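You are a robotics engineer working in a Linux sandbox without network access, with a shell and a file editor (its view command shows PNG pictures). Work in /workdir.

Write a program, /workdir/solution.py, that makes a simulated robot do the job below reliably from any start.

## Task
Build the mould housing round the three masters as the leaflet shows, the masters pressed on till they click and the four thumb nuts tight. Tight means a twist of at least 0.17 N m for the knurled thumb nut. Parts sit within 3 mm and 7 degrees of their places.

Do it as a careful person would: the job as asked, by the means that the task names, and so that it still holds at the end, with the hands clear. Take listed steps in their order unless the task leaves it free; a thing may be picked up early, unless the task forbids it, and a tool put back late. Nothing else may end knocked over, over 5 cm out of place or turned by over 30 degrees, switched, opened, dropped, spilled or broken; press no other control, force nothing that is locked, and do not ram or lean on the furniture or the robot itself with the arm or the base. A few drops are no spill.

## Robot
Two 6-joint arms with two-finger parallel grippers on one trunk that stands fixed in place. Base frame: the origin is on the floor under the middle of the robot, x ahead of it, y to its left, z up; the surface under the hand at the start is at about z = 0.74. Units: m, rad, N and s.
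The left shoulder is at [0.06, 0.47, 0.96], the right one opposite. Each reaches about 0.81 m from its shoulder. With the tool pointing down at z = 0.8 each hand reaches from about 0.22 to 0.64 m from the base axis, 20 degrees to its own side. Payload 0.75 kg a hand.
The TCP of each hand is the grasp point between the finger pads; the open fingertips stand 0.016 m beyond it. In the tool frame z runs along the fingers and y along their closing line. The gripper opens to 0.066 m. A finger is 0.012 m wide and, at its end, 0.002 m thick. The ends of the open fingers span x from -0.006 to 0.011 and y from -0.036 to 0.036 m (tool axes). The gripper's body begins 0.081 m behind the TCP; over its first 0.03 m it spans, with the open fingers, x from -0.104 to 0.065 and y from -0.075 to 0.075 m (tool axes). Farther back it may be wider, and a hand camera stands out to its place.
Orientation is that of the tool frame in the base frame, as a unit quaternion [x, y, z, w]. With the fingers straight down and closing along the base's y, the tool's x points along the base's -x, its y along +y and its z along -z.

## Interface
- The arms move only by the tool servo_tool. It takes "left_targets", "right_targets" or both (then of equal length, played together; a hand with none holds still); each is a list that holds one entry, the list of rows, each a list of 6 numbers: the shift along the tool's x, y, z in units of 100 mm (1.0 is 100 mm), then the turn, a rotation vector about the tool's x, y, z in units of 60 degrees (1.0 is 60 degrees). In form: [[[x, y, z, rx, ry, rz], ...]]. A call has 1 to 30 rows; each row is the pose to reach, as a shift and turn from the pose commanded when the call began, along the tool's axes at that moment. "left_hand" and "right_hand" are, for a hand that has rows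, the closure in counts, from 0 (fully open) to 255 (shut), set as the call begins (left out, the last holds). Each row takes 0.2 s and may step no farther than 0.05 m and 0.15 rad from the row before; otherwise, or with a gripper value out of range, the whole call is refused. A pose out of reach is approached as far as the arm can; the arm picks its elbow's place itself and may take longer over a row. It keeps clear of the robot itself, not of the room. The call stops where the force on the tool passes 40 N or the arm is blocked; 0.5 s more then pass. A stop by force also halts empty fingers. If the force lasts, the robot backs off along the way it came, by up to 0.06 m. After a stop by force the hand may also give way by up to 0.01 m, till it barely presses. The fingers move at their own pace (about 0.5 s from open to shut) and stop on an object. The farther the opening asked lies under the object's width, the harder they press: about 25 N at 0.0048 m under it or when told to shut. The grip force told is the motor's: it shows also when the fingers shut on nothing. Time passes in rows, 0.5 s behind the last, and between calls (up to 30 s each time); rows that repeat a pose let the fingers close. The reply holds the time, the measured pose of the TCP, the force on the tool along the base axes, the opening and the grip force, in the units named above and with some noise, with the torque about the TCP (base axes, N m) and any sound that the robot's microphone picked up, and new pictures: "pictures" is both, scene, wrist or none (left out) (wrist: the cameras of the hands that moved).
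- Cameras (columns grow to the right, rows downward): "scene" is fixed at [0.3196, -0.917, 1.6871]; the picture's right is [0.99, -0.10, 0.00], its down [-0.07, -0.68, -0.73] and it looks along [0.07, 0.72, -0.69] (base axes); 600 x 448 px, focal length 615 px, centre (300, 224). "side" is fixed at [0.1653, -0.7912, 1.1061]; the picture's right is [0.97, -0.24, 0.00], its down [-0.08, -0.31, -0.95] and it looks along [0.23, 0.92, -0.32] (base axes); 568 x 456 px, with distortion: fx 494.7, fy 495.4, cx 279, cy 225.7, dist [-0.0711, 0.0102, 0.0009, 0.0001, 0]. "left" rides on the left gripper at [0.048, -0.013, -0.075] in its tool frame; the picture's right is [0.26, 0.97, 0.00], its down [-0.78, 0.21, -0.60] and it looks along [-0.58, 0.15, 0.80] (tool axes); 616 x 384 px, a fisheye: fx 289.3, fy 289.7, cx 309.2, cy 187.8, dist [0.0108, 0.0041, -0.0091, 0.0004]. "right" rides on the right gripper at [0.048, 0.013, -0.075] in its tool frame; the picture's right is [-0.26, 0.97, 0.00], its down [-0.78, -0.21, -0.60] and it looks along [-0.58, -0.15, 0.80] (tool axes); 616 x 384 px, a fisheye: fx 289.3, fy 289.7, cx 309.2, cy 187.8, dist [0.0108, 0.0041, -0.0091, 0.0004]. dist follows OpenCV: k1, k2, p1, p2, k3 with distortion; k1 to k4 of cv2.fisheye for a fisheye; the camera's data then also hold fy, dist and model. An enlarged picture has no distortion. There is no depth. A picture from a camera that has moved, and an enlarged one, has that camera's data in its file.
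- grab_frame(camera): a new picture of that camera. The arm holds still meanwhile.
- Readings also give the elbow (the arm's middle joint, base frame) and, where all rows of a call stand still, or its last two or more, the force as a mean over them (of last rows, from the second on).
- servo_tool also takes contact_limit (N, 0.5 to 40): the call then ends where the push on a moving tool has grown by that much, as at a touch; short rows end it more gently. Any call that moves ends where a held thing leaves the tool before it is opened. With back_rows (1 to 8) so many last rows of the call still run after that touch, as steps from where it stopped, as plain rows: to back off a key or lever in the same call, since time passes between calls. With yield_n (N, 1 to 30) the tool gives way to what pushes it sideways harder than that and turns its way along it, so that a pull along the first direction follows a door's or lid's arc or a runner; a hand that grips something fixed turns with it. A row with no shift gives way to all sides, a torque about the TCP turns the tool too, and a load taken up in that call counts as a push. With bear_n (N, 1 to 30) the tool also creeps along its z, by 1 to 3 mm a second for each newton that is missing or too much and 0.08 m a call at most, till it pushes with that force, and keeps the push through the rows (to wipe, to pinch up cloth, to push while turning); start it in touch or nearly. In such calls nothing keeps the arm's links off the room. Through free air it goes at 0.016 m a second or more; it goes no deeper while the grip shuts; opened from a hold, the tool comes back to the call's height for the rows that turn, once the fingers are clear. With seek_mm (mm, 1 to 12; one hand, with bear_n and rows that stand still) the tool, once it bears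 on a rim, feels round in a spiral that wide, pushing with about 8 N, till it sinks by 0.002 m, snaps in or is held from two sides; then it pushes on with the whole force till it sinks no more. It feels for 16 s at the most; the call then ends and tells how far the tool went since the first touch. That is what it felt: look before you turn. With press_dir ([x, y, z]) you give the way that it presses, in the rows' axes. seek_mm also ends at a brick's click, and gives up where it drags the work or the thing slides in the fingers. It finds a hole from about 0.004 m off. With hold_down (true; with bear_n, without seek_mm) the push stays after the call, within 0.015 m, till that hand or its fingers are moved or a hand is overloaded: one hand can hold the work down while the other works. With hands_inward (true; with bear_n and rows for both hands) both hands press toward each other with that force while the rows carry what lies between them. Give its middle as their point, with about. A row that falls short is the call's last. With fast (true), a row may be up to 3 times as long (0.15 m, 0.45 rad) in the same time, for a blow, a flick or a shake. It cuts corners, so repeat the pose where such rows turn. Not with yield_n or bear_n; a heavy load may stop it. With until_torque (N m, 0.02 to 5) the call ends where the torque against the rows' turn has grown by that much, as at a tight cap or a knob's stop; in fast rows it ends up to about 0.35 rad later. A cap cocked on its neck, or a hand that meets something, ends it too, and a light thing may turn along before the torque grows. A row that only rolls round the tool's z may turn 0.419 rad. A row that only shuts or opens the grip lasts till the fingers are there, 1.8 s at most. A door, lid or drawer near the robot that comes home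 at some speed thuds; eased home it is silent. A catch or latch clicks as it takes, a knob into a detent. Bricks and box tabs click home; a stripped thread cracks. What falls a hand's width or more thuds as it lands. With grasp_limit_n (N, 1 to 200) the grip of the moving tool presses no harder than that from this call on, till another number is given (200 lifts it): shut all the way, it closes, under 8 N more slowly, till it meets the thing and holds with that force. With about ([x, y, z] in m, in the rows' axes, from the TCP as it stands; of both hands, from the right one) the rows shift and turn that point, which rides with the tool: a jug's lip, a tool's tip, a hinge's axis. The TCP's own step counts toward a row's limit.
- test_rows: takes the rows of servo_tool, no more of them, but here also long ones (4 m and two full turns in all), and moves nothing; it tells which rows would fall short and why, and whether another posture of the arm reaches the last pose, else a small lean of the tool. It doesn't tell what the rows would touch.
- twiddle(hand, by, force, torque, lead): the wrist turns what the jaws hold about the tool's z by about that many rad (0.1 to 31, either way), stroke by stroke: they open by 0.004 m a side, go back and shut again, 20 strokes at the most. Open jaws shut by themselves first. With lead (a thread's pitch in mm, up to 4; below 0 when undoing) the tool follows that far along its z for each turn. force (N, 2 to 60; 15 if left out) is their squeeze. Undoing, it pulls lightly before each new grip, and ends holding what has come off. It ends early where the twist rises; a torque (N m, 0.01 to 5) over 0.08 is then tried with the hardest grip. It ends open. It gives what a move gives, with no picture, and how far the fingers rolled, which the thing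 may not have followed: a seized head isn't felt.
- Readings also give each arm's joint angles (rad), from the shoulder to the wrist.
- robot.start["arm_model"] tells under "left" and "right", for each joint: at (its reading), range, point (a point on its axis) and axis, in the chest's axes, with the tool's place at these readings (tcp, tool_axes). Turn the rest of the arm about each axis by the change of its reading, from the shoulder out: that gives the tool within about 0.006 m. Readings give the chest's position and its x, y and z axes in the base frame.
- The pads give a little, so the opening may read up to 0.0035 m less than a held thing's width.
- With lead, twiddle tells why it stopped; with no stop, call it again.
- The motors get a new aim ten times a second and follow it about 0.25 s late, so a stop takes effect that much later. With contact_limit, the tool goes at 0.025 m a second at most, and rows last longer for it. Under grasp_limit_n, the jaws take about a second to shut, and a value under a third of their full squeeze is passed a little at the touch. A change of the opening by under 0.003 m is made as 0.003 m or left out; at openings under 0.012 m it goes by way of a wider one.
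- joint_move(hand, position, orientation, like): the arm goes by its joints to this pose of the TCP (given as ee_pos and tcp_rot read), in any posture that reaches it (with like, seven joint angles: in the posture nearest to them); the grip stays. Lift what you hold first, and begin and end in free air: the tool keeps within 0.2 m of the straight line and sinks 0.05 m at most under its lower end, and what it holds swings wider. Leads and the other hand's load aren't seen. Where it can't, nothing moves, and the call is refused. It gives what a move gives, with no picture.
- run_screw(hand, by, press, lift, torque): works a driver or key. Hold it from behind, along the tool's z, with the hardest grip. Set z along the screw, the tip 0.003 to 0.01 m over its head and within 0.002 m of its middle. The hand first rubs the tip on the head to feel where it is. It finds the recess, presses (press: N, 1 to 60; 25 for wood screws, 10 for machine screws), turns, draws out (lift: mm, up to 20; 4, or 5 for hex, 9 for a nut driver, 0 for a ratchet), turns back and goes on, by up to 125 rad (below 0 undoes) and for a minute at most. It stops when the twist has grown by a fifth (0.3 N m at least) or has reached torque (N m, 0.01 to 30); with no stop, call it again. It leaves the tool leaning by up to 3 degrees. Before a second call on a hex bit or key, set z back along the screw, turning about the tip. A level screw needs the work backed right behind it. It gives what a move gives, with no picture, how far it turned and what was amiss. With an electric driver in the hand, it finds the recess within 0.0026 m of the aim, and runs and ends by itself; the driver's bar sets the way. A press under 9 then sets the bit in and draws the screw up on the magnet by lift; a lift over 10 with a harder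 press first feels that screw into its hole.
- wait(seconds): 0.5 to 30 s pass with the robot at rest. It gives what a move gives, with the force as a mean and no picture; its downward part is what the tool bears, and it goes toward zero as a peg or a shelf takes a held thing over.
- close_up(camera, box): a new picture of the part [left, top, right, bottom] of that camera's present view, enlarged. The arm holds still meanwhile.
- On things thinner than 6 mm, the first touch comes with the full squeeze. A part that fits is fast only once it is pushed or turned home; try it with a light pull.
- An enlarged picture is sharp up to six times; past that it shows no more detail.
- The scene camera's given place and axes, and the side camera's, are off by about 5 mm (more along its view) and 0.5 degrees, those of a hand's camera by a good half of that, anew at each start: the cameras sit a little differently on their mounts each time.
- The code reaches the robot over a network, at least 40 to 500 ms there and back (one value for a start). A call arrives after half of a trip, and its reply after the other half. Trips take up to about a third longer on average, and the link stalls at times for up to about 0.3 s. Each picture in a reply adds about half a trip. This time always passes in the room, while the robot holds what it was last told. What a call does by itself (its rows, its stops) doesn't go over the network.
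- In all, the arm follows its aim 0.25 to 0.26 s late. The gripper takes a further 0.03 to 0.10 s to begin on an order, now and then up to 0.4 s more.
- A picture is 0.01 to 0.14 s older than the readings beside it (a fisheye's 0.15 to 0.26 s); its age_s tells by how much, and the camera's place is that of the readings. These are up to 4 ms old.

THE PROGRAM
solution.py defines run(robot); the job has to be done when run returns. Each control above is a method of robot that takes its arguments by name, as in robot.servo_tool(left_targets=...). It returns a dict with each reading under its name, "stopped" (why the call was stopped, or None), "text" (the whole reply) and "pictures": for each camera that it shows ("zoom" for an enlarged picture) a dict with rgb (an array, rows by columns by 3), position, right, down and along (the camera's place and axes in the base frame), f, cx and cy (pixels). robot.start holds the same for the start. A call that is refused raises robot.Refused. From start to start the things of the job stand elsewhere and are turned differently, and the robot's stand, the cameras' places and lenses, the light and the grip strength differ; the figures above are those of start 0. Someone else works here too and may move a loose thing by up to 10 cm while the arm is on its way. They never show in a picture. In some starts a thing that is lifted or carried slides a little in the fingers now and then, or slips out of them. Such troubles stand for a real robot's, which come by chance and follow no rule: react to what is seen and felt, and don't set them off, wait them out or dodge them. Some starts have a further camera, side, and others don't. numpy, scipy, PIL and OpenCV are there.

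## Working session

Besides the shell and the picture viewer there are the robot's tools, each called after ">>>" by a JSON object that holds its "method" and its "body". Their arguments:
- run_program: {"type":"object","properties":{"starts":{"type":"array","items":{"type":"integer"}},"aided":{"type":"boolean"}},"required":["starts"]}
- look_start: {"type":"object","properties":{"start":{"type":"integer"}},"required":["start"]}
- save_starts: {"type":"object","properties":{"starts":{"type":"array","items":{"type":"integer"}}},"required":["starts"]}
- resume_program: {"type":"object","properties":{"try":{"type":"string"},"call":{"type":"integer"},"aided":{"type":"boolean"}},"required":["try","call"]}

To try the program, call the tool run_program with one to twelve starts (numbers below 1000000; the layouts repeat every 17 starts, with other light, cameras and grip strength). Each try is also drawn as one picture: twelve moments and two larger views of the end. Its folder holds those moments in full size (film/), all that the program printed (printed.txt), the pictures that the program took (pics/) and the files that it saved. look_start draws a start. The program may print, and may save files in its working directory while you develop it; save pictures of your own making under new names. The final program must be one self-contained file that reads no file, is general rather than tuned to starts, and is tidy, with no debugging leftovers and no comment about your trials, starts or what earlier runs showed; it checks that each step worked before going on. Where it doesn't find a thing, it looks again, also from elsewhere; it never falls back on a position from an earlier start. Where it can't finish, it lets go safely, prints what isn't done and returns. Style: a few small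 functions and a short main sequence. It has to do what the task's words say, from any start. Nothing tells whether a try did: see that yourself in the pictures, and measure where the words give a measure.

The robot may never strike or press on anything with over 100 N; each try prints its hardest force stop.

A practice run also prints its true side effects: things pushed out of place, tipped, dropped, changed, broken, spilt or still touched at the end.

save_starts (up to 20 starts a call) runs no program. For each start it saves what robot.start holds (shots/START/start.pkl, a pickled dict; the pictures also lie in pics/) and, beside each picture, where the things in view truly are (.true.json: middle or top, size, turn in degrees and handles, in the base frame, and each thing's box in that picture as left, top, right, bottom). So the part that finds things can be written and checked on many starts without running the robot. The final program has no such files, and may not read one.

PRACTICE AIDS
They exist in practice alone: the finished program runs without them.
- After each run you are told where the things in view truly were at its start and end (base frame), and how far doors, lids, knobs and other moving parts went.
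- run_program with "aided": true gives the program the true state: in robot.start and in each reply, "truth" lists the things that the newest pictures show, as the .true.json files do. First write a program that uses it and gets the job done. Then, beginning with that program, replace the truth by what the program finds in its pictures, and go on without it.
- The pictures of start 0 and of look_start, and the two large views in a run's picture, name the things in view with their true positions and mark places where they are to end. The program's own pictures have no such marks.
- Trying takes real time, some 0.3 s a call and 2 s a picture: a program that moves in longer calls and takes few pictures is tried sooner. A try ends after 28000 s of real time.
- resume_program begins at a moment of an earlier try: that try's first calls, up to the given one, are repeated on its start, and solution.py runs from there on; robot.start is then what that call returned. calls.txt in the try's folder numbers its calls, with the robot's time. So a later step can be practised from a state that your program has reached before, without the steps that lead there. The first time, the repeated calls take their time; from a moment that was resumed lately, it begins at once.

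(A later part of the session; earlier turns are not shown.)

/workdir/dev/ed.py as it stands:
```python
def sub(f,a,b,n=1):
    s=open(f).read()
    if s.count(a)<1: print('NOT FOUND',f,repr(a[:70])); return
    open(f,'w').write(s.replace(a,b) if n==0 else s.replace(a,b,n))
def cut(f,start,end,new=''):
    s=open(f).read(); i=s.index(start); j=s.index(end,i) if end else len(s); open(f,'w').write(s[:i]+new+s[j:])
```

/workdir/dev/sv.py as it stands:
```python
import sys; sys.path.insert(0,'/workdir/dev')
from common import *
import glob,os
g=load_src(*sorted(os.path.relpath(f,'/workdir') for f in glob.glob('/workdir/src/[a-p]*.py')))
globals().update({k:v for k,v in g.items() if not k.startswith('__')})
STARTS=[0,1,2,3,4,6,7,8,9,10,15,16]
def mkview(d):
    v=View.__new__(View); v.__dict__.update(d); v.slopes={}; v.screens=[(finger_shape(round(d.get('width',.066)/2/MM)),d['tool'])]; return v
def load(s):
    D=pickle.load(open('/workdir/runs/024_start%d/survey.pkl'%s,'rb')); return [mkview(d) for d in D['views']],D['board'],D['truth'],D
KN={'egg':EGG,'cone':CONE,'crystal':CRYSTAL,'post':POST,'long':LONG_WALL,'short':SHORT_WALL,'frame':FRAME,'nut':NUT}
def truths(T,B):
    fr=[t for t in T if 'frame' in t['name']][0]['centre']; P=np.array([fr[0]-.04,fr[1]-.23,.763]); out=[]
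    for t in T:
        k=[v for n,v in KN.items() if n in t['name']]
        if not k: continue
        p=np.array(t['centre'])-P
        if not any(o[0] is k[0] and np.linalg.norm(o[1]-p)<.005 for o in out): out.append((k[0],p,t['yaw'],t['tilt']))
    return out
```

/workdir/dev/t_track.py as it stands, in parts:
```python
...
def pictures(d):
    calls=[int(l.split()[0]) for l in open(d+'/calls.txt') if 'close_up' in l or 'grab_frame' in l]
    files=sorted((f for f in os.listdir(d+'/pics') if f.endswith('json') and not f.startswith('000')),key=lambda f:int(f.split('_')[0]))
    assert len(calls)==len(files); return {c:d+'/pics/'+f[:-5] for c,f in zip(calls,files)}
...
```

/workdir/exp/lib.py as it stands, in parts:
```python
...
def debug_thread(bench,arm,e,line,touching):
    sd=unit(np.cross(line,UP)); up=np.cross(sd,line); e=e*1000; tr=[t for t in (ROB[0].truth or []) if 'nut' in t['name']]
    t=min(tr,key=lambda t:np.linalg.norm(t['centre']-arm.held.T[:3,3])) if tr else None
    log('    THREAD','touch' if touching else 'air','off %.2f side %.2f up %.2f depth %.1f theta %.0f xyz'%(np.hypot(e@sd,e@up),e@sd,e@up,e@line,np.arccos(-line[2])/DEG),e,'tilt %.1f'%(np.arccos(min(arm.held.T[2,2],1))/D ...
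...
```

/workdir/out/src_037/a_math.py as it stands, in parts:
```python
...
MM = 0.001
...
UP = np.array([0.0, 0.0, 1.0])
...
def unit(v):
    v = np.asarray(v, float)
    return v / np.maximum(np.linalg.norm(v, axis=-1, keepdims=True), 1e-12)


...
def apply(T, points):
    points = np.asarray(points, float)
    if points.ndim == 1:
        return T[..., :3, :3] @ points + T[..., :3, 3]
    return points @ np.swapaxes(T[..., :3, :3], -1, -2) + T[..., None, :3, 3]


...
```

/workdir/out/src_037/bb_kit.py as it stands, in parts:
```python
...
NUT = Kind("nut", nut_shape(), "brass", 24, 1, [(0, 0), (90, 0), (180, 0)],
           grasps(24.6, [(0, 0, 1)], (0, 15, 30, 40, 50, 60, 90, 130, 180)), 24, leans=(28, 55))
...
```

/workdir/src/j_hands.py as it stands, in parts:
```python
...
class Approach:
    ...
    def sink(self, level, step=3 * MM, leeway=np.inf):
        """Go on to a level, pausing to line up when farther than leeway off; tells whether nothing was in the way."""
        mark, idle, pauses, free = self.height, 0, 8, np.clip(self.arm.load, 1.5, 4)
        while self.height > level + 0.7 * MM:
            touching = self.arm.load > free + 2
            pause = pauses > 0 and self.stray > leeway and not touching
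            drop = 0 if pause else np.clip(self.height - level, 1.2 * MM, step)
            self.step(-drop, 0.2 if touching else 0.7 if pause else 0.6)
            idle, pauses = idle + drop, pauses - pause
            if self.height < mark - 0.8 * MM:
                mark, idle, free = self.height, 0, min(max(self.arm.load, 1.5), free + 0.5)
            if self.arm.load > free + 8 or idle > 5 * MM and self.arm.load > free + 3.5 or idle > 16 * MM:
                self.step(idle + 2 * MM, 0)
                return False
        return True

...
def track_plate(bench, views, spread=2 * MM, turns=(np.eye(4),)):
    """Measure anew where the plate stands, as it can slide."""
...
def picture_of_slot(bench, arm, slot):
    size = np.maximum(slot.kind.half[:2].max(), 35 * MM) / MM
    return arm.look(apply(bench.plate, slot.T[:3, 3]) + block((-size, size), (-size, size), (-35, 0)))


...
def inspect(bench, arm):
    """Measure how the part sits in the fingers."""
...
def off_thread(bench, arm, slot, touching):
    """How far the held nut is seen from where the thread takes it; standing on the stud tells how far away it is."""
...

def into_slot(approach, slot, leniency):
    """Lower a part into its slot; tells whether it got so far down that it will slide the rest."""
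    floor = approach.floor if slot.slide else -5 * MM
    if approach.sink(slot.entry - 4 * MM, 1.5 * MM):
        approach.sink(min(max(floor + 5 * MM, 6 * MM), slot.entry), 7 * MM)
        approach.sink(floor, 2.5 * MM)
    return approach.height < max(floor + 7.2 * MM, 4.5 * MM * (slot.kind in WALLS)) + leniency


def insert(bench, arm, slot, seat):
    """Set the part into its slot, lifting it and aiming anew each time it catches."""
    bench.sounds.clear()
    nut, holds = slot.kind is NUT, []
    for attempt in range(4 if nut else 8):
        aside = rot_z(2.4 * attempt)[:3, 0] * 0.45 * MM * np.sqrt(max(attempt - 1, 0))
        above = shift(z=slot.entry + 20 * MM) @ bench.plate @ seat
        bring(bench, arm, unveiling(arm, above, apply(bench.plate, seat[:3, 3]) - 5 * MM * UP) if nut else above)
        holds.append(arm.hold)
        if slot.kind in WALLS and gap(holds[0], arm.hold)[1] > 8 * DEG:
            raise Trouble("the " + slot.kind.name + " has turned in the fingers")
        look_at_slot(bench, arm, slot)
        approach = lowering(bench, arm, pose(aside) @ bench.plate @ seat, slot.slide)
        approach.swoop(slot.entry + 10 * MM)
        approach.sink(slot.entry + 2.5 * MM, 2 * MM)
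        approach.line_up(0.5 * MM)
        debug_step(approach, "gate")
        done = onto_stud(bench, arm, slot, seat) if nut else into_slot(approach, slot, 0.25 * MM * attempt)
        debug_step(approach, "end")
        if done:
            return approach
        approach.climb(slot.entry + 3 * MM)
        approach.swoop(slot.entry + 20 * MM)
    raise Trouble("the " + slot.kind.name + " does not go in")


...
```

```bash
cd /workdir; grep -h TIGHT runs/035_start*/log.txt | sed 's/.*TIGHT//' | cut -c1-200
```

```text
 idle 0.130: -5 -3 -1 -5 -8 4 -4 -1 0 4 37 30 turned 2280 right span 115 lean 35
 idle 0.095: 2 -1 2 4 2 -2 8 12 12 18 16 22 22 24 22 26 turned 2250 left span 167 lean 0
 idle 0.110: -1 0 -2 -4 1 -3 -2 -3 -1 -1 10 14 14 20 18 9 18 32 turned 2370 right span 167 lean 0
 idle 0.110: -5 -3 -1 1 -3 -1 -1 -5 -3 23 28 turned 2273 left span 167 lean 0
 idle 0.110: -2 3 -4 1 18 3 -13 15 31 20 -4 -11 33 turned 2112 right span 32 lean 48
 idle 0.150: -2 -5 -5 -8 -8 -3 -3 4 17 -5 7 4 9 9 11 -2 15 14 16 21 22 35 turned 2350 left span 117 lean 35
 idle 0.130: -5 -2 -5 5 2 21 20 22 17 16 13 12 8 -5 22 26 turned 2183 right span 88 lean 42
 idle 0.100: 3 0 3 4 2 2 4 1 0 5 20 24 19 21 31 turned 2343 left span 167 lean 0
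 idle 0.130: -8 -4 2 -4 -3 3 -7 0 29 4 -3 27 turned 2259 right span 117 lean 35
 idle 0.115: 2 2 2 -1 1 -2 -0 -3 2 2 6 12 15 20 22 16 20 18 10 -2 17 23 23 26 turned 2453 left span 167 lean 0
 idle 0.105: -3 -2 0 0 1 2 0 1 -2 -1 7 20 18 24 turned 2363 right span 167 lean 0
 idle 0.125: 2 2 -1 -2 2 1 -2 2 8 20 18 22 30 turned 2291 left span 167 lean 0
 idle 0.110: 1 -1 0 2 33 23 9 3 -12 8 28 turned 2134 right span 42 lean 48
 idle 0.120: 1 -2 2 -2 -4 0 0 0 11 12 19 15 18 23 19 25 turned 2284 left span 167 lean 0
 idle 0.120: -8 0 -10 1 -3 13 19 20 14 18 9 15 16 11 -7 17 28 turned 2247 right span 90 lean 42
 idle 0.110: -2 -1 7 3 -1 -1 7 -1 9 9 17 14 18 26 18 14 4 -23 24 29 turned 2320 left span 167 lean 0
 idle 0.120: -1 -3 -5 14 18 36 21 14 2 9 40 turned 2126 right span 82 lean 35
 idle 0.100: -1 -2 -3 3 -2 3 6 8 19 8 5 19 18 19 16 13 23 19 31 turned 2290 left span 110 lean 25
 idle 0.120: 2 -5 -4 0 5 16 18 18 25 25 turned 2149 right span 132 lean 15
 idle 0.100: -5 -2 -3 -4 -2 4 -3 -2 -6 8 27 38 turned 2316 left span 167 lean 0
 idle 0.145: -2 -3 -2 -4 -7 2 -3 -3 4 -2 36 20 14 -1 0 30 turned 2291 right span 120 lean 35
 idle 0.090: 0 7 1 0 1 -1 2 -1 -2 1 7 14 4 15 22 20 20 12 -17 15 26 turned 2426 left span 167 lean 0
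 idle 0.115: -0 2 -0 -0 -0 1 8 17 -13 17 14 18 24 26 turned 2232 right span 167 lean 0
 idle 0.130: -7 -2 2 -1 -6 2 -7 -5 5 7 12 7 -8 36 3 18 30 turned 2277 right span 112 lean 35
 idle 0.090: 2 3 3 -1 -1 0 1 0 2 2 7 15 -2 6 15 22 17 23 23 25 turned 2417 left span 167 lean 0
 idle 0.105: -2 -1 -6 -1 -1 2 12 13 16 19 22 -10 0 7 28 turned 2211 right span 167 lean 0
 idle 0.105: -3 -1 2 1 -5 -2 -2 -1 0 26 28 turned 2273 left span 167 lean 0
 idle 0.110: 7 16 -3 2 27 30 turned 1996 right span 40 lean 48
 idle 0.110: -5 -3 1 -5 -4 -1 -5 0 1 -3 3 5 3 17 24 20 5 20 20 25 turned 2393 left span 102 lean 35
 idle 0.110: -6 0 2 -11 0 -5 -4 -2 3 -6 14 19 8 15 14 20 9 14 19 26 turned 2292 right span 92 lean 42
 idle 0.110: 0 -1 -4 -3 -4 0 -5 -1 3 20 19 10 -12 23 26 turned 2309 left span 167 lean 0
 idle 0.110: -5 -4 3 -4 -3 3 0 -5 6 8 31 30 turned 2280 right span 115 lean 35
 idle 0.110: 3 -2 -3 4 -5 2 2 4 10 8 17 10 14 14 16 18 21 28 turned 2284 left span 135 lean 15
 idle 0.090: 3 -2 3 1 3 5 9 22 24 turned 2187 right span 167 lean 0
 idle 0.120: 0 2 1 -2 -5 0 4 -1 -5 15 14 21 26 turned 2291 left span 167 lean 0
 idle 0.110: -8 -2 -10 -1 -8 0 6 -10 9 24 24 19 4 -8 10 35 turned 2266 right span 80 lean 35
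 idle 0.130: 1 -1 -1 1 -1 1 1 10 11 4 8 12 11 8 4 -5 12 9 20 28 turned 2286 left span 167 lean 0
 idle 0.110: 1 -5 0 -2 -2 13 12 18 17 23 21 24 19 4 -2 10 24 turned 2212 right span 132 lean 25
 idle 0.110: -2 -4 -7 -1 1 2 -2 2 5 21 22 7 2 25 turned 2304 left span 167 lean 0
 idle 0.130: 3 -1 -3 -1 -5 -1 1 -2 2 0 39 24 14 21 10 -12 14 27 turned 2334 right span 115 lean 35
 idle 0.100: -1 4 0 2 -1 5 11 9 16 14 18 2 18 17 19 19 23 23 29 turned 2247 left span 167 lean 0
 idle 0.110: -2 -1 6 1 1 2 -4 2 4 7 23 23 24 26 turned 2334 right span 167 lean 0
 idle 0.100: 0 -3 1 1 -2 3 -1 -1 16 20 17 24 8 -6 18 30 turned 2284 left span 167 lean 0
 idle 0.110: -4 -9 -6 3 -8 24 34 turned 2104 right span 88 lean 42
 idle 0.110: -2 -3 0 1 0 0 -1 1 2 2 21 19 18 18 22 10 -5 14 25 turned 2379 left span 167 lean 0
 idle 0.110: 2 1 5 12 14 13 8 -3 -14 27 25 turned 2106 right span 125 lean 25
 idle 0.115: -3 -1 4 4 -6 3 -3 4 5 24 20 23 30 turned 2291 left span 167 lean 0
```

```bash
cd /workdir; f=$(grep -l "turned 1996" runs/035_start*/log.txt); echo $f; n=$(grep "turned 1996" $f | sed 's/^\[\([0-9]*\).*/\1/'); grep " turn " $(dirname $f)/steps.txt | awk -v n=$n '{c=substr($1,2)+0; if (c<=n) print}' | tail -56 | sed -E 's/.* turn ([0-9]+) at ([0-9]+).*Mv (\S+) w.*/\1@\2:\3/' | tr '\n' ' '
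```

```text
runs/035_start95/log.txt
40@40:0.10 80@40:-0.06 120@40:0.12 160@40:0.13 200@40:0.09 240@40:0.10 280@40:0.08 320@40:0.10 360@40:0.09 400@40:0.09 440@40:0.13 480@40:0.09 520@40:0.10 560@40:0.09 600@40:0.13 640@40:0.07 680@40:0.11 720@40:0.10 760@40:0.15 800@40:0.12 840@40:0.11 880@40:0.13 920@40:0.08 960@40:0.15 1000@40:0.11 1040@40:0.12 1080@40:0.13 1120@40:0.12 1160@40:0.11 1200@40:0.12 1240@40:0.08 1280@40:0.16 1320@40:0.11 1360@40:-0.02 1400@40:0.11 1440@40:0.10 1480@40:0.11 1520@40:0.09 1560@40:0.09 1600@40:0.09 1640@40:0.10 1680@40:0.13 1720@40:0.11 1760@40:0.11 1800@40:0.15 1840@40:0.12 1880@40:0.08 1920@40:0.18 1960@40:0.27 1969@9:0.08 1978@18:0.13 1987@27:0.38 1996@36:0.41 
```

```bash
cd /workdir; grep -n "def off_thread\|def onto_stud\|def track_housing\|track_frame\|mark = \|mark, idle" src/*.py
```

```text
src/j_hands.py:71:        mark, idle, pauses, free = self.height, 0, 8, np.clip(self.arm.load, 1.5, 4)
src/j_hands.py:79:                mark, idle, free = self.height, 0, min(max(self.arm.load, 1.5), free + 0.5)
src/j_hands.py:177:def track_housing(bench, views, spread, turns):
src/j_hands.py:342:def off_thread(bench, arm, slot, touching):
src/j_hands.py:345:    track_frame(bench, [picture_of_slot(bench, arm, slot)])
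src/j_hands.py:355:def onto_stud(bench, arm, slot, seat):
```

```bash
cd /workdir; python3 - <<'E'
import sys; sys.path.insert(0,'dev')
from ed import *
f='src/j_hands.py'
cut(f,'def off_thread(','def into_slot(','''def off_thread(bench, arm, slot):
    """How far the held nut is seen, across the line of sight, from where the thread takes it."""
    inspect(bench, arm)
    track_plate(bench, [picture_of_slot(bench, arm, slot)])
    top, goal = (apply(T, NUT.half * UP) for T in (arm.held.T, bench.plate @ slot.T))
    line = unit(top - (arm.tool @ arm.eye)[:3, 3])
    debug_thread(bench, arm, top - goal, line, True)
    return np.linalg.norm(np.cross(top - goal, line))


def onto_stud(bench, approach, slot, leniency):
    """Lower a nut onto its stud; tells whether it is seen to have dropped onto the thread."""
    approach.sink(-4.3 * MM, 1.5 * MM, 0.8 * MM)
    return off_thread(bench, approach.arm, slot) < 0.7 * MM + leniency


''')
sub(f,'for attempt in range(4 if nut else 8):','for attempt in range(6 if nut else 8):')
sub(f,'done = onto_stud(bench, arm, slot, seat) if nut else','done = onto_stud(bench, approach, slot, 0.1 * MM * attempt) if nut else')
sub(f,'''            idle, pauses = idle + drop, pauses - pause
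''','''            idle, pauses, mark = idle + drop, pauses - pause, max(mark, self.height - 1.2 * MM)
''')
E
diff out/src_035/j_hands.py src/j_hands.py | sed -n 1,200p | grep -v "^> " | head -90; cat src/a_math.py | head -24; cat dev/t_fake.py | head -60
```

```text
12c12
<         self.focus, self.at_ease, self.stray_at_touch = self.points.mean(0), None, 0
---
71c71
<         mark, stray, idle, pauses, free = self.height, self.stray, 0, 8, np.clip(self.arm.load, 1.5, 4)
---
77c77
<             idle, pauses = idle + drop, pauses - pause
---
80d79
<                 stray = self.stray
82d80
<                 self.stray_at_touch = min(stray, self.stray)
149a148,196
151,161c198,207
<     """Measure anew where the plate stands, as it can slide: by the frame once that is on, and then by itself."""
<     fits, leeway = [], np.inf
<     for frame in [thing for thing in bench.things if thing.kind is FRAME and thing.slot] + [None]:
<         shape, T = (FRAME.shape, frame.T) if frame else (PLATE, bench.plate)
<         covers = [(thing.kind.shape, thing.T) for thing in bench.things if thing is not frame]
<         fits.append(match(views, shape, T, doubt((spread / MM,) * 2 + (0.02,), (0.005, 0.005, spread / 3 / MM)), covers, turns))
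<         debug_plate(bench, views[-1], fits[-1], covers, shape)
<         if fits[-1].support > FAIR_MATCH and fits[-1].count > 30 and gap(fits[-1].T, T)[0] < leeway:
<             bench.move_plate(fits[-1].T @ inv(T) @ bench.plate)
<             spread, turns, leeway = 1.2 * MM, (), 2.4 * MM
<     if max(fit.support for fit in fits) < GOOD_MATCH and fits[0].count > 40:
---
164a211,215
167,169c218,219
<     size = np.maximum(slot.kind.half[:2].max(), 35 * MM) / MM
<     views = [arm.look(apply(bench.plate, slot.T[:3, 3]) + block((-size, size), (-size, size), (-35, 0)))]
<     if len(visible_edges(views[0], PLATE, bench.plate, [(thing.kind.shape, thing.T) for thing in bench.things])[0]) < 70:
---
292,300c342,355
< def onto_stud(approach):
<     """Touch the stud's tip with the nut till that happens in line with it; tells whether the nut then stands on it."""
<     for attempt in range(4):
<         approach.line_up(0.6 * MM, 7 * bool(attempt))
<         if approach.sink(-4.3 * MM, 1.5 * MM, 0.8 * MM):
<             break
<         if approach.stray_at_touch < (1.1 + 0.2 * attempt) * MM and approach.height < 4.5 * MM:
<             return approach.height > -3 * MM
<     return False
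---
316c371
<     for attempt in range(4 if nut else 8):
---
329c384
<         done = onto_stud(approach) if nut else into_slot(approach, slot, 0.25 * MM * attempt)
---
import contextlib
import functools
import itertools
import re

import cv2
import numpy as np
from scipy.spatial import ConvexHull
from scipy.spatial.transform import Rotation

MM = 0.001
DEG = np.pi / 180
UP = np.array([0.0, 0.0, 1.0])


class Trouble(Exception):
    """A step did not work out."""


# ---------------------------------------------------------------- rigid motions

def unit(v):
    v = np.asarray(v, float)
    return v / np.maximum(np.linalg.norm(v, axis=-1, keepdims=True), 1e-12)
"""kinematic fake robot: catches Python errors and estimates sim time"""
__name__='x'
exec(open('/workdir/dev/sv.py').read())
import time
L=pickle.load(open('/workdir/out/layouts.pkl','rb')); K={k.name:k for k in KIT}
class Fake:
    class Refused(Exception): pass
    def __init__(s):
        s.start=pickle.load(open('/workdir/shots/5/start.pkl','rb')); s.r={k:v for k,v in s.start.items() if k!='pictures'}; s.r['text']=''; s.r['stopped']=None; s.t=0; s.n=0; s.grip={}
        s.T={n:pose(s.r[n+'_ee_pos'],Rotation.from_quat(s.r[n+'_tcp_rot']).as_matrix()) for n in('left','right')}
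    def out(s):
        for n in s.T:
            T=s.T[n]; a=s.b.arms[n=='right']; q=backward(a.shoulder,T); reach=np.hypot(*(T[:3,3]-HAND*T[:3,2]-a.shoulder)[:2]); T=forward(a.shoulder,q-(WEIGHT[0]+reach*WEIGHT[1]))
            s.r[n+'_force']=[0,0,0]
            if s.r[n+'_width']<.001 and s.pressing:
                lo=s.b.plate[2,3]+(.051 if s.b.slots[12].done else 0)+.004-apply(T,FINGERTIP)[2]
                if lo>0: T=shift(z=lo)@T; s.r[n+'_force']=[0,0,22]
            s.r[n+'_ee_pos']=T[:3,3]; s.r[n+'_tcp_rot']=Rotation.from_matrix(T[:3,:3]).as_quat(); s.r[n+'_moment']=[0,0,.11+np.clip((s.slot.turned/DEG-2150)*.002,0,.3)+np.random.randn()*.02]
        s.n+=1; s.r['text']='heard: snap'; return dict(s.r)
    def servo_tool(s,fast=False,**kw):
        for n in s.T:
            if n+'_targets' in kw:
                rows=np.array(kw[n+'_targets'][0])*np.repeat([.1,np.pi/3],3); P=np.r_[[np.eye(4)],from_vector(rows)]; d,a=gap(P[:-1],P[1:])
                assert len(rows)<=30 and d.max()<.05*(1+2*fast) and a.max()<.15*(1+2*fast),(d,a); assert (np.linalg.norm(np.diff(rows[:,3:],axis=0),axis=1)<1).all(),'wrap'
                s.T[n]=s.T[n]@P[-1]; s.t+=.2*len(rows)+.8
            if n+'_hand' in kw: s.r[n+'_width']=max(.066*(1-kw[n+'_hand']/255),s.grip.get(n,0))
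        return s.out()
    def joint_move(s,hand,position,orientation,like): s.T[hand]=pose(position,Rotation.from_quat(orientation).as_matrix()); return s.out()
g['v6']=to_vector
for name in 'fit step plate turn wrench stock plan move trouble thread'.split(): g['debug_'+name]=lambda *a:0
_pick,_close,_hd,_lg,_tight=pick,close_on,hold_down,let_go,Strokes.tighten
def close_on(arm,thing,like,number): arm.robot.grip[arm.name]=thing.kind.widths[number]-.0015; _close(arm,thing,like,number); arm.robot.grip[arm.name]=0
def hold_down(b,arm,sweep): b.robot.pressing=True; return _hd(b,arm,sweep)
def tighten(s):
    r=s.arm.robot; r.grip[s.arm.name]=.0221; t=r.t; _tight(s); r.grip[s.arm.name]=0; r.pressing=False; print('   nut',s.arm.name,'span %.0f pace %.0f turned %.0f time %.0f'%(s.span/DEG,s.pace/DEG,s.slot.turned/DEG,r.t-t))
Strokes.tighten=tighten
_unv=unveiling
def unveiling(arm,T,p): U=_unv(arm,T,p); print('   unveil %.0f'%(gap(T,U)[0]*1000),end=''); return U
_sink=Approach.sink
Approach.sink=lambda s,level,*a:_sink(s,max(level,0),*a) and level!=-4.3*MM
g.update(fit_pose=lambda *a,**k:Fit(0,0),sight=lambda *a,**k:True,look_at_slot=lambda *a:0,off_thread=lambda *a:0,close_on=close_on,hold_down=hold_down,unveiling=unveiling)
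for s in map(int,sys.argv[1:]):
    r=Fake(); b=r.b=Bench(r); r.pressing=False; B=pose(np.round((L[s][0][:3,3]-(.47,.04,.763))/.05)*.05+(.47,.04,.763)); b.board=b.plate=B; b.blind=False; b.things=[Thing(K[n],B@inv(L[s][0])@T) for n,T in L[s][1]]
    if s==1: t=[t for t in b.things if t.kind is SHORT_WALL][0]; t.T=b.board@shift(-.12,-.05,-.01)@rot_y(np.pi/2)
    r.slot=b.slots[0]; b.things,keep=[],b.things; free_hands(b); b.things=keep
    for k,slot in enumerate(b.slots):
        r.slot=slot
        try: fill(b,slot)
        except Trouble as e: print(s,k,'TROUBLE',e); raise
        if k in(11,15): print(s,'slot',k,'calls',r.n,'time %.0f'%r.t,flush=True)
    free_hands(b)
```

```bash
cd /workdir; cat > mkfinal.sh <<'E'
#!/bin/bash
cd /workdir
{ cat <<'H'
"""Build the mould housing round the three masters: masters, posts, walls, frame and four thumb nuts.

The hand cameras find every part by fitting models of the kit to their pictures. Each line of the
leaflet is then planned, done in short steps that are steered by the readings, and checked.
"""

H
cat src/[a-p]*.py | grep -v "debug_"; } > solution.py
python3 -m py_compile solution.py && echo built
E
chmod +x mkfinal.sh; ./mkfinal.sh; python3 -m pyflakes solution.py 2>&1 | head; grep -n "debug_" src/*.py | cut -c1-140; grep -n "open(\|pickle\|imwrite\|print(" solution.py; sed -i 's/trouble thread/trouble thread options/' dev/t_fake.py; time python3 dev/t_fake.py 10
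```

```text
built
python3.13: No module named pyflakes
src/i_find.py:178:    debug_stock(bench, survey)
src/j_hands.py:130:    debug_fit(bench, arm, view, thing, fit)
src/j_hands.py:185:    debug_options(bench, options)
src/j_hands.py:189:    debug_plate(bench, views[-1], above, bench.shapes(frame), FRAME.shape)
src/j_hands.py:191:    debug_plate(bench, views[-1], below, bench.shapes(), PLATE)
src/j_hands.py:204:    debug_plate(bench, views[-1], fit, bench.shapes(), PLATE)
src/j_hands.py:348:    debug_thread(bench, arm, top - goal, line, True)
src/j_hands.py:383:        debug_step(approach, "gate")
src/j_hands.py:385:        debug_step(approach, "end")
src/j_hands.py:405:        debug_step(approach, "press")
src/k_nuts.py:64:    debug_step(approach, "hold %s" % v6(inv(bench.plate) @ arm.tool @ pose(FINGERTIP))[:3])
src/k_nuts.py:110:            debug_step(approach, "regrip")
src/k_nuts.py:142:        debug_turn(self)
src/k_nuts.py:156:                debug_wrench(self, twists)
src/m_main.py:33:    debug_plan(thing, cost, arm, *grasp)
src/m_main.py:64:            debug_plan(thing, cost, arm, *grasp)
src/m_main.py:72:        debug_move(arm, move, goal)
src/m_main.py:161:            debug_trouble(bench)
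2309:            print("Mishap:", trouble)
2322:        print("Not done:", ", ".join(slot.kind.name for slot in bench.slots if not slot.done))
10 slot 11 calls 491 time 762
   unveil 30   nut right span 32 pace 8 turned 2275 time 411
   unveil 25   nut left span 112 pace 9 turned 2268 time 198
   unveil 0   nut right span 82 pace 8 turned 2288 time 235
   unveil 5   nut left span 167 pace 23 turned 2282 time 95
10 slot 15 calls 1069 time 1974
peak MB 191.12 now 141.684 :	   93124 kB
RssFile:
real	0m45.454s
user	0m55.733s
sys	0m0.689s
```

```bash
cd /workdir; cat src/bb_kit.py src/d_arm.py | grep -v debug_; grep -n "#" src/*.py | grep -v -- "-----" | cut -c1-200
```

```text
# ---------------------------------------------------------------- the kit, in millimetres

STUDS = np.array([[-45, 75], [-45, -75], [45, 75], [45, -75]])
STUD_TOP, POCKET_DEPTH, BOARD_DEPTH, TABLE_DEPTH = 57.3, 3, 12, 23
PEG_PITCH, PEG_TOP = 40, 6.2
FINGERTIP, PINCH = np.array([3.75, 0, 15.5]) * MM, np.array([3.75, 0, 14.5]) * MM


def plate_shape():
    edges = [mark(ring(oblong(67.5, 97.5, 5), 0), 1, "white", 3 * MM),
             mark(ring(oblong(3.25, 54.75), 0, (-62.5, 0)), 1, "red", 3 * MM)]
    bodies = [prism(oblong(67.5, 97.5), -BOARD_DEPTH, 0)]
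    for at in STUDS:
        edges.append(mark(ring(oblong(12.88, 12.88), 0, at), 1, "any", 3 * MM))
        stud = [(2.5, 0), (2.5, STUD_TOP - 6), (2.5, STUD_TOP - 1.5), (1.3, STUD_TOP)]
        edges += [loft(lathe(part, 20, at), step=step * MM, foot=False) for part, step in ((stud[:2], 3), (stud[1:], 0.5))]
        bodies.append(lathe(stud[::2], 8, at))
    for y in (-PEG_PITCH, 0, PEG_PITCH):
        peg = [(3, 0), (3, PEG_TOP - 1), (2, PEG_TOP)]
        edges.append(loft(lathe(peg, 20, (0, y))))
        bodies.append(lathe(peg[:2], 8, (0, y)))
    return Shape(edges, bodies)


def master_shape(tone, *pieces):
    """A master from pieces, each a profile and its number of sides, with the hole in its foot."""
    hole = mark(ring(circle(3.5, 24), pieces[0][0][0][1]), -1)
    return Shape([loft(lathe(profile, sides), tone) for profile, sides in pieces] + [hole],
                 [lathe(profile, min(sides, 18)) for profile, sides in pieces])


def post_shape():
    side = np.r_[[[11.88, -2.9], [5.95, -2.9], [5.95, 2.9], [11.88, 2.9]], oblong(11.88, 11.88, 1.3)[:6]]
    outline = np.concatenate([side @ np.linalg.matrix_power([[0, 1], [-1, 0]], k) for k in range(4)])
    bores = [mark(ring(circle(3.5, 24), 23.9 * end), end) for end in (1, -1)]
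    corners = [prism(oblong(4.49, 4.49), -23.9, 23.9, at) for at in oblong(7.39, 7.39)]
    return Shape([loft(prism(outline, -23.9, 23.9))] + bores, [prism(oblong(5.95, 5.95), -23.9, 23.9)] + corners)


def wall_shape(half_length):
    slab = prism(oblong(2, half_length), -22, 22)
    return Shape([loft(slab, "blue")], [slab])


def frame_shape():
    edges = [loft(prism(oblong(57, 87, 4), -3, 3), "any", 3 * MM)]
    for face in (1, -1):
        edges.append(mark(ring(oblong(33.2, 63.2, 2.5), 3 * face), face, "any", 3 * MM))
        edges += [mark(ring(circle(3.9, 24), 3 * face, at), face) for at in STUDS]
    bars = [prism(oblong(12, 87), -3, 3, (x, 0)) for x in (45, -45)]
    return Shape(edges, bars + [prism(oblong(57, 12), -3, 3, (0, y)) for y in (75, -75)])


def nut_shape():
    disc, collar = lathe([(12.48, -2.5), (12.48, 6.5)]), lathe([(6.7, -6.5), (6.7, -2.5)])
    bores = [mark(ring(circle(2.73, 24), 6.5 * end), end) for end in (1, -1)]
    return Shape([loft(disc, "brass"), loft(collar)] + bores, [disc[:, ::2], collar[:, ::3]])


def finger_rings(half_opening, side):
    """Cross-sections of a finger in the tool's axes, from its root to its tip."""
    sections = [(-76, -22, 22, 5, 29), (-58, -30, 30, 6, 29), (-25, -15.6, 17, 3.55, 18), (15.5, -1.2, 8.7, -0.35, 1.5)]
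    rings = []
    for z, left, right, inner, outer in sections:
        outline = np.array([[right, outer], [left, outer], [left, inner], [right, inner]]) + (0, half_opening)
        rings.append(ring((outline * (1, side))[::side], z))
    return np.array(rings)


def block(x, y, z):
    return np.array(list(itertools.product(x, y, z))) * MM


@functools.cache
def finger_shape(half_opening):
    fingers = [finger_rings(half_opening, side) for side in (1, -1)]
    return Shape([loft(rings[2:], "black", foot=False) for rings in fingers],
                 [rings[k:k + 2] for rings in fingers for k in (2, 1, 0)])


def palm_shape():
    """The fingers' rail, both camera housings and the wrist."""
    rail = np.r_[block((-23, 23), (-77, 77), (-73, -112)), block((-40, 30), (-30, 30), (-85, -112))]
    cube = np.r_[block((20, 66), (-26, 26), (-86,)), block((52,), (-26, 26), (-98, -73))]
    box = np.r_[block((-122, -40), (-23, 23), (-110, -141)), block((-106,), (-23, 23), (-93,))]
    return Shape([], [rail, cube, box, block((-40, 40), (-40, 40), (-110, -240))])


PLATE, PALM = plate_shape(), palm_shape()
COLLAR = Shape([mark(ring(circle(6.7, 24), 10.5), step=MM)], [lathe([(6.7, 6.5), (6.7, 10.5)], 12)])
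OVERTURN = shift(z=4 * MM) @ rot_y(np.pi)


def grasps(width, points, angles, spin=0, roll=0, risk=0):
    """Tool poses that pinch a part at these points across its y (turned by spin and roll), leaned by these angles."""
    turned = rot_z(spin * DEG) @ rot_x(roll * DEG)
    return [(pose(np.array(point) * MM) @ turned @ rot_y(np.pi + side * angle * DEG) @ pose(-PINCH), width * MM, risk)
            for point in points for angle in angles for side in ((1, -1) if angle % 180 else (1,))]


class Kind:
    """A kind of part: its shape about its middle, the turns that leave it the same, how it lies and how it is held."""

    def __init__(self, name, shape, tone, spins, flips, rests, holds, topple=0, leans=()):
        self.name, self.shape, self.tone, self.round = name, shape, tone, spins == 24
        self.spins, self.flips, self.stances, self.topple = spins, flips, rests, topple
        self.likes = (rot_z(np.arange(spins) * 2 * np.pi / spins) @ rot_y(np.arange(flips) * np.pi)[:, None]).reshape(-1, 4, 4)
        self.rests = [self.grounded(rot_y(tilt * DEG) @ rot_z(spin * DEG)) for tilt, spin in rests]
        self.grasps, self.widths, self.risks = map(np.array, zip(*holds))
        self.lies = [rot_z(np.arange(0, 360 // (flips if tilt % 180 else spins), 15) * DEG) @ rot_y(tilt * DEG) @ rot_z(spin * DEG)
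                     for tilt, spin in rests + [(lean, 0) for lean in leans]]
        self.half = np.abs(shape.corners).max(0)

    def grounded(self, T):
        return shift(z=-apply(T, self.shape.corners)[:, 2].min()) @ T


def wall_kind(name, half_length, places):
    holds = grasps(4, [(0, y, 12) for y in places], (0, 15, 30, 38, 46, 54, 61, 68), 90)
    by_edges = grasps(44, [(0, y, 0) for y in (0, half_length - 12)], (65, 78, 90, 102, 115), roll=90)
    holds += [(T @ shift(z=-1.5 * MM), width, 2) for T, width, _ in by_edges]
    return Kind(name, wall_shape(half_length), "blue", 2, 2, [(0, 0), (90, 0)], holds)


ANGLES = (0, 15, 30, 45, 60, 75, 90, 105, 120, 140)
EGG_PROFILE = [(12.2, -17), (12.2, -7), (12.94, -5), (12.94, -1), (12.5, 3), (11.1, 7), (9.84, 10), (7.8, 13),
               (5.6, 15), (3.55, 16.3), (1, 17)]
EGG = Kind("egg", master_shape("orange", (EGG_PROFILE, 36)), "orange", 24, 1, [(0, 0), (105, 0)],
           grasps(25, [(0, 0, -9)], ANGLES), 24)
CONE = Kind("cone", master_shape("red", ([(12, -18), (12, -7.7), (3.3, 17), (2.6, 18)], 36)), "red", 24, 1,
            [(0, 0), (109, 0)], grasps(24, [(0, 0, -11.5)], ANGLES), 26)
CRYSTAL = Kind("crystal", master_shape("purple", ([(11.1, -18), (11.1, -10.1)], 36), ([(13, -10.1), (13, 6.9), (0.3, 18)], 6)),
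               "purple", 6, 1, [(0, 0), (90, 90)],
               grasps(22.5, [(0, 0, -5)], ANGLES[:-1]) + grasps(26, [(0, 0, -3)], ANGLES[3:], 90), 20)
POST = Kind("post", post_shape(), "any", 4, 2, [(0, 0), (90, 0)],
            grasps(24, [(0, 0, 9)], (0, 15, 30, 40, 50, 60, 75, 90)) + grasps(32.6, [(0, 0, 9)], (30, 40, 50), 45, risk=3)
            + grasps(48, [(0, 0, 0)], (0, 15, 30, 45), roll=90, risk=1), 10)
LONG_WALL, SHORT_WALL = wall_kind("long wall", 68, (-52, -32, 0, 32, 52)), wall_kind("short wall", 38, (-20, 0, 20))
FRAME = Kind("frame", frame_shape(), "black", 2, 2, [(0, 0)],
             grasps(24, [(0, 75, -0.5)], (0, 15, 30)) + grasps(24, [(45, y, -0.5) for y in (-20, 0, 20)], (0, 15, 30), 90))
NUT = Kind("nut", nut_shape(), "brass", 24, 1, [(0, 0), (90, 0), (180, 0)],
           grasps(24.6, [(0, 0, 1)], (0, 15, 30, 40, 50, 60, 90, 130, 180)), 24, leans=(28, 55))
MASTERS, WALLS = (EGG, CRYSTAL, CONE), (LONG_WALL, SHORT_WALL)
KIT = {FRAME: 1, LONG_WALL: 2, SHORT_WALL: 2, EGG: 1, CRYSTAL: 1, CONE: 1, NUT: 4, POST: 4}


# ---------------------------------------------------------------- arms

UPPER_ARM, ELBOW_OFFSET, FOREARM, HAND = 0.3, 0.05955, 0.3, 0.19975
JOINT_LOW = np.array([-2.9, -1.7, 0.33, -2.7, 0.2, -2.95])
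JOINT_HIGH = np.array([2.9, 1.25, 3.0, 2.7, 2.12, 2.95])
FRICTION = np.array([[4, 2, 9, 3, 3, 4], [0, 22, 0, 0, 0, 0]]) * 1e-3
WEIGHT = np.array([[0, 2, -6, 0, -2, 0], [0, -52, 0, 0, 0, 0]]) * 1e-3
STIFFNESS = np.array([43, 265, 227, 10.4, 37, 10.4])
OPENING, SIDE_LIMIT, CAMERA_MOUNT = 66 * MM, 0.56, np.array([48.2, -12.8, -74.6]) * MM


def forward(shoulder, q):
    """Tool pose at these six joint angles."""
    q = np.moveaxis(q, -1, 0)
    elbow = pose(shoulder) @ rot_z(q[0]) @ rot_y(q[1]) @ shift(ELBOW_OFFSET, 0, UPPER_ARM)
    wrist = elbow @ rot_y(q[2]) @ rot_z(q[3]) @ shift(z=FOREARM)
    return wrist @ rot_y(q[4]) @ rot_z(q[5]) @ shift(z=HAND)


def backward(shoulder, T):
    """Joint angles for a tool pose, with the elbow up."""
    x, y, z = np.moveaxis(T[..., :3, 3] - HAND * T[..., :3, 2] - shoulder, -1, 0)
    upper, slant = np.hypot(ELBOW_OFFSET, UPPER_ARM), np.arctan2(ELBOW_OFFSET, UPPER_ARM)
    bend = np.arccos(np.clip((x * x + y * y + z * z - upper ** 2 - FOREARM ** 2) / (2 * upper * FOREARM), -1, 1))
    waist = np.arctan2(y, x)
    lift = np.arctan2(np.hypot(x, y), z) - np.arctan2(FOREARM * np.sin(bend), upper + FOREARM * np.cos(bend)) - slant
    R = inv(rot_z(waist) @ rot_y(lift + bend + slant)) @ T
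    return np.stack([waist, lift, bend + slant, np.arctan2(R[..., 1, 2], R[..., 0, 2]),
                     np.arccos(np.clip(R[..., 2, 2], -1, 1)), np.arctan2(R[..., 2, 1], -R[..., 2, 0])], -1)


def corrected(shoulder, T, errors):
    """Where the tool truly is at a reading, given the errors of the joints' zeros and of the shoulder's place."""
    return forward(shoulder + errors[6:], backward(shoulder, T) + errors[:6])


def hand_down(p, roll=0.0, lean=0.0, heading=0.0):
    """The tool pointing down, its camera toward the robot; then rolled, and leaned toward a heading."""
    return pose(p) @ rot_z(heading) @ rot_y(-lean) @ rot_z(roll - heading) @ rot_y(np.pi)


class Arm:
    """One arm. All poses are true ones: the readings and commands are corrected by the joints' offsets."""

    def __init__(self, bench, name):
        self.bench, self.robot, self.name = bench, bench.robot, name
        self.side = 1 if name == "left" else -1
        self.shoulder = np.array([0.06, 0.47 * self.side, 0.96])
        self.errors, self.droop, self.held, self.hold = np.zeros(9), np.zeros(6), None, None
        self.take(self.robot.start)
        self.aim, self.adrift, self.unlucky = self.read, True, []
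        self.lens = View(self.robot.start["pictures"][name])
        self.eye = inv(self.read) @ self.lens.T
        self.mount = pose(CAMERA_MOUNT * (1, self.side, 1), self.eye[:3, :3])
        self.bias = pose((self.read - self.lens.T @ inv(self.mount))[:3, 3])

    def listen(self, reply):
        for line in reply["text"].splitlines():
            self.bench.sounds += re.findall("snap|click|pop", line) if line.startswith("heard") else []

    def take(self, reply):
        turned = Rotation.from_quat(reply[self.name + "_tcp_rot"]).as_matrix()
        self.reply, self.read = reply, pose(reply[self.name + "_ee_pos"], turned)
        self.listen(reply)

    def corrected(self, T):
        return corrected(self.shoulder, T, self.errors)

    @property
    def tool(self):
        return self.corrected(self.read)

    @property
    def target(self):
        return self.corrected(self.aim)

    @property
    def width(self):
        return self.reply[self.name + "_width"]

    @property
    def load(self):
        return self.reply[self.name + "_force"][2]

    @property
    def holding(self):
        return self.held is not None and self.width > 0.35 * self.held.kind.widths.min()

    @property
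    def fingers(self):
        return finger_shape(round(self.width / 2 / MM))

    def joints(self, T):
        return backward(self.shoulder + self.errors[6:], T) - self.errors[:6]

    def slack(self, T):
        """How far the joints stay from their limits, and the wrist from the table's side; below zero is out of reach."""
        q = self.joints(T)
        beside = SIDE_LIMIT - abs(T[..., 1, 3] - HAND * T[..., 1, 2])
        return np.minimum(np.minimum(q - JOINT_LOW, JOINT_HIGH - q).min(-1), 10 * beside)

    def play(self, poses, opening=None, fast=False):
        """Command a run of poses, one for each row; tells whether it ran to its end."""
        options = {"fast": True} if fast else {}
        if opening is not None:
            options[self.name + "_hand"] = int(round(255 * np.clip(1 - opening / OPENING, 0, 1)))
        stops = np.r_[[self.aim], forward(self.shoulder, self.joints(np.reshape(poses, (-1, 4, 4))))]
        steps, angles = gap(stops[:-1], stops[1:])
        counts = np.maximum(steps / 0.048, angles / (0.44 if fast else 0.145)).astype(int) + 1
        aims = np.concatenate([between(a, b, np.arange(1, n + 1) / n) for a, b, n in zip(stops, stops[1:], counts)])
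        for part in np.array_split(aims, (len(aims) + 20) // 21):
            rows = to_vector(inv(self.aim) @ part) / np.repeat([0.1, np.pi / 3], 3)
            self.take(self.robot.servo_tool(**{self.name + "_targets": [rows.tolist()]}, **options))
            if self.reply["stopped"]:
                for arm in self.bench.arms:
                    arm.take(self.reply)
                    arm.aim, arm.adrift = arm.read, True
                return False
            self.aim = part[-1]
        return True

    def drive(self, joints, opening=None, fast=False):
        return self.play(forward(self.shoulder + self.errors[6:], joints + self.errors[:6]), opening, fast)

    def follow(self, poses, opening=None, rest=1, free=True, fast=False):
        """Go through poses, commanding each joint ahead by as much as friction and weight hold it back."""
        q = self.joints(np.r_[[self.tool], poses])
        reach = np.hypot(*(poses[:, :3, 3] - HAND * poses[:, :3, 2] - self.shoulder)[:, :2].T)[:, None]
        friction, weight = (base + reach * rate for base, rate in (FRICTION, WEIGHT))
        sense = np.tanh(np.diff(q, axis=0) / 0.004)
        ahead = q[1:] + friction * sense + weight + self.droop
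        done = self.drive(np.r_[ahead, ahead[[-1] * rest]], opening, fast)
        if done and free and len(poses) > 4:
            self.droop += np.clip(q[-1] - self.joints(self.tool), -0.01, 0.01) * (0, 0.3, 0.3, 0, 0.2, 0)
        return done

    def rates(self, point):
        """How a point on the tool moves, and how the tool turns, for each joint."""
        tool = self.tool
        moved = forward(self.shoulder + self.errors[6:], self.joints(tool) + self.errors[:6] + 1e-6 * np.eye(6))
        return np.c_[apply(moved, point) - apply(tool, point), to_vector(moved @ inv(tool))[:, 3:]].T / 1e-6

    def grip(self, opening):
        return self.play(self.target, opening)

    def zero(self):
        """Make the commanded pose a known one."""
        turned = Rotation.from_matrix(self.aim[:3, :3]).as_quat()
        self.take(self.robot.joint_move(hand=self.name, position=self.aim[:3, 3].tolist(), orientation=turned.tolist(),
                                        like=list(self.reply[self.name + "_joint angles"])))
        self.adrift = False

    def way(self, start, end, step=0.04, angle=0.13):
        """Poses along the even motion of all joints from one pose to another."""
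        shoulder = self.shoulder + self.errors[6:]
        q = backward(shoulder, np.array([start, end]))
        count = 1
        while True:
            poses = forward(shoulder, np.linspace(q[0], q[1], count + 1))
            steps, angles = gap(poses[:-1], poses[1:])
            excess = max(steps.max() / step, angles.max() / angle)
            if excess <= 1:
                return poses[1:]
            count = int(np.ceil(count * excess))

    def view(self, reply, camera):
        """A picture with the camera's true place and the fingers before it; it also tells how far the arm has crept."""
        view = View(reply["pictures"][camera])
        self.read = self.bias @ view.T @ inv(self.mount)
        self.listen(reply)
        view.read, view.T, view.screens = self.read, self.tool @ self.eye, [(self.fingers, self.tool)]
        return view

    def look(self, points=None, margin=12):
        """A picture, enlarged round the points if some are given."""
        if points is None:
            return self.view(self.robot.grab_frame(camera=self.name), self.name)
        pixels = np.clip(self.lens.project(apply(inv(self.tool @ self.eye), points)), 0, self.lens.size)
        distance = np.linalg.norm(np.mean(points, 0) - (self.tool @ self.eye)[:3, 3])
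        half = np.clip(max(np.ptp(pixels, axis=0).max() / 2 + margin, 13 / distance), 55, 170)
        middle = np.clip((pixels.min(0) + pixels.max(0)) / 2, half, self.lens.size - half)
        box = [int(edge) for edge in np.r_[middle - half, middle + half]]
        return self.view(self.robot.close_up(camera=self.name, box=box), "zoom")
```

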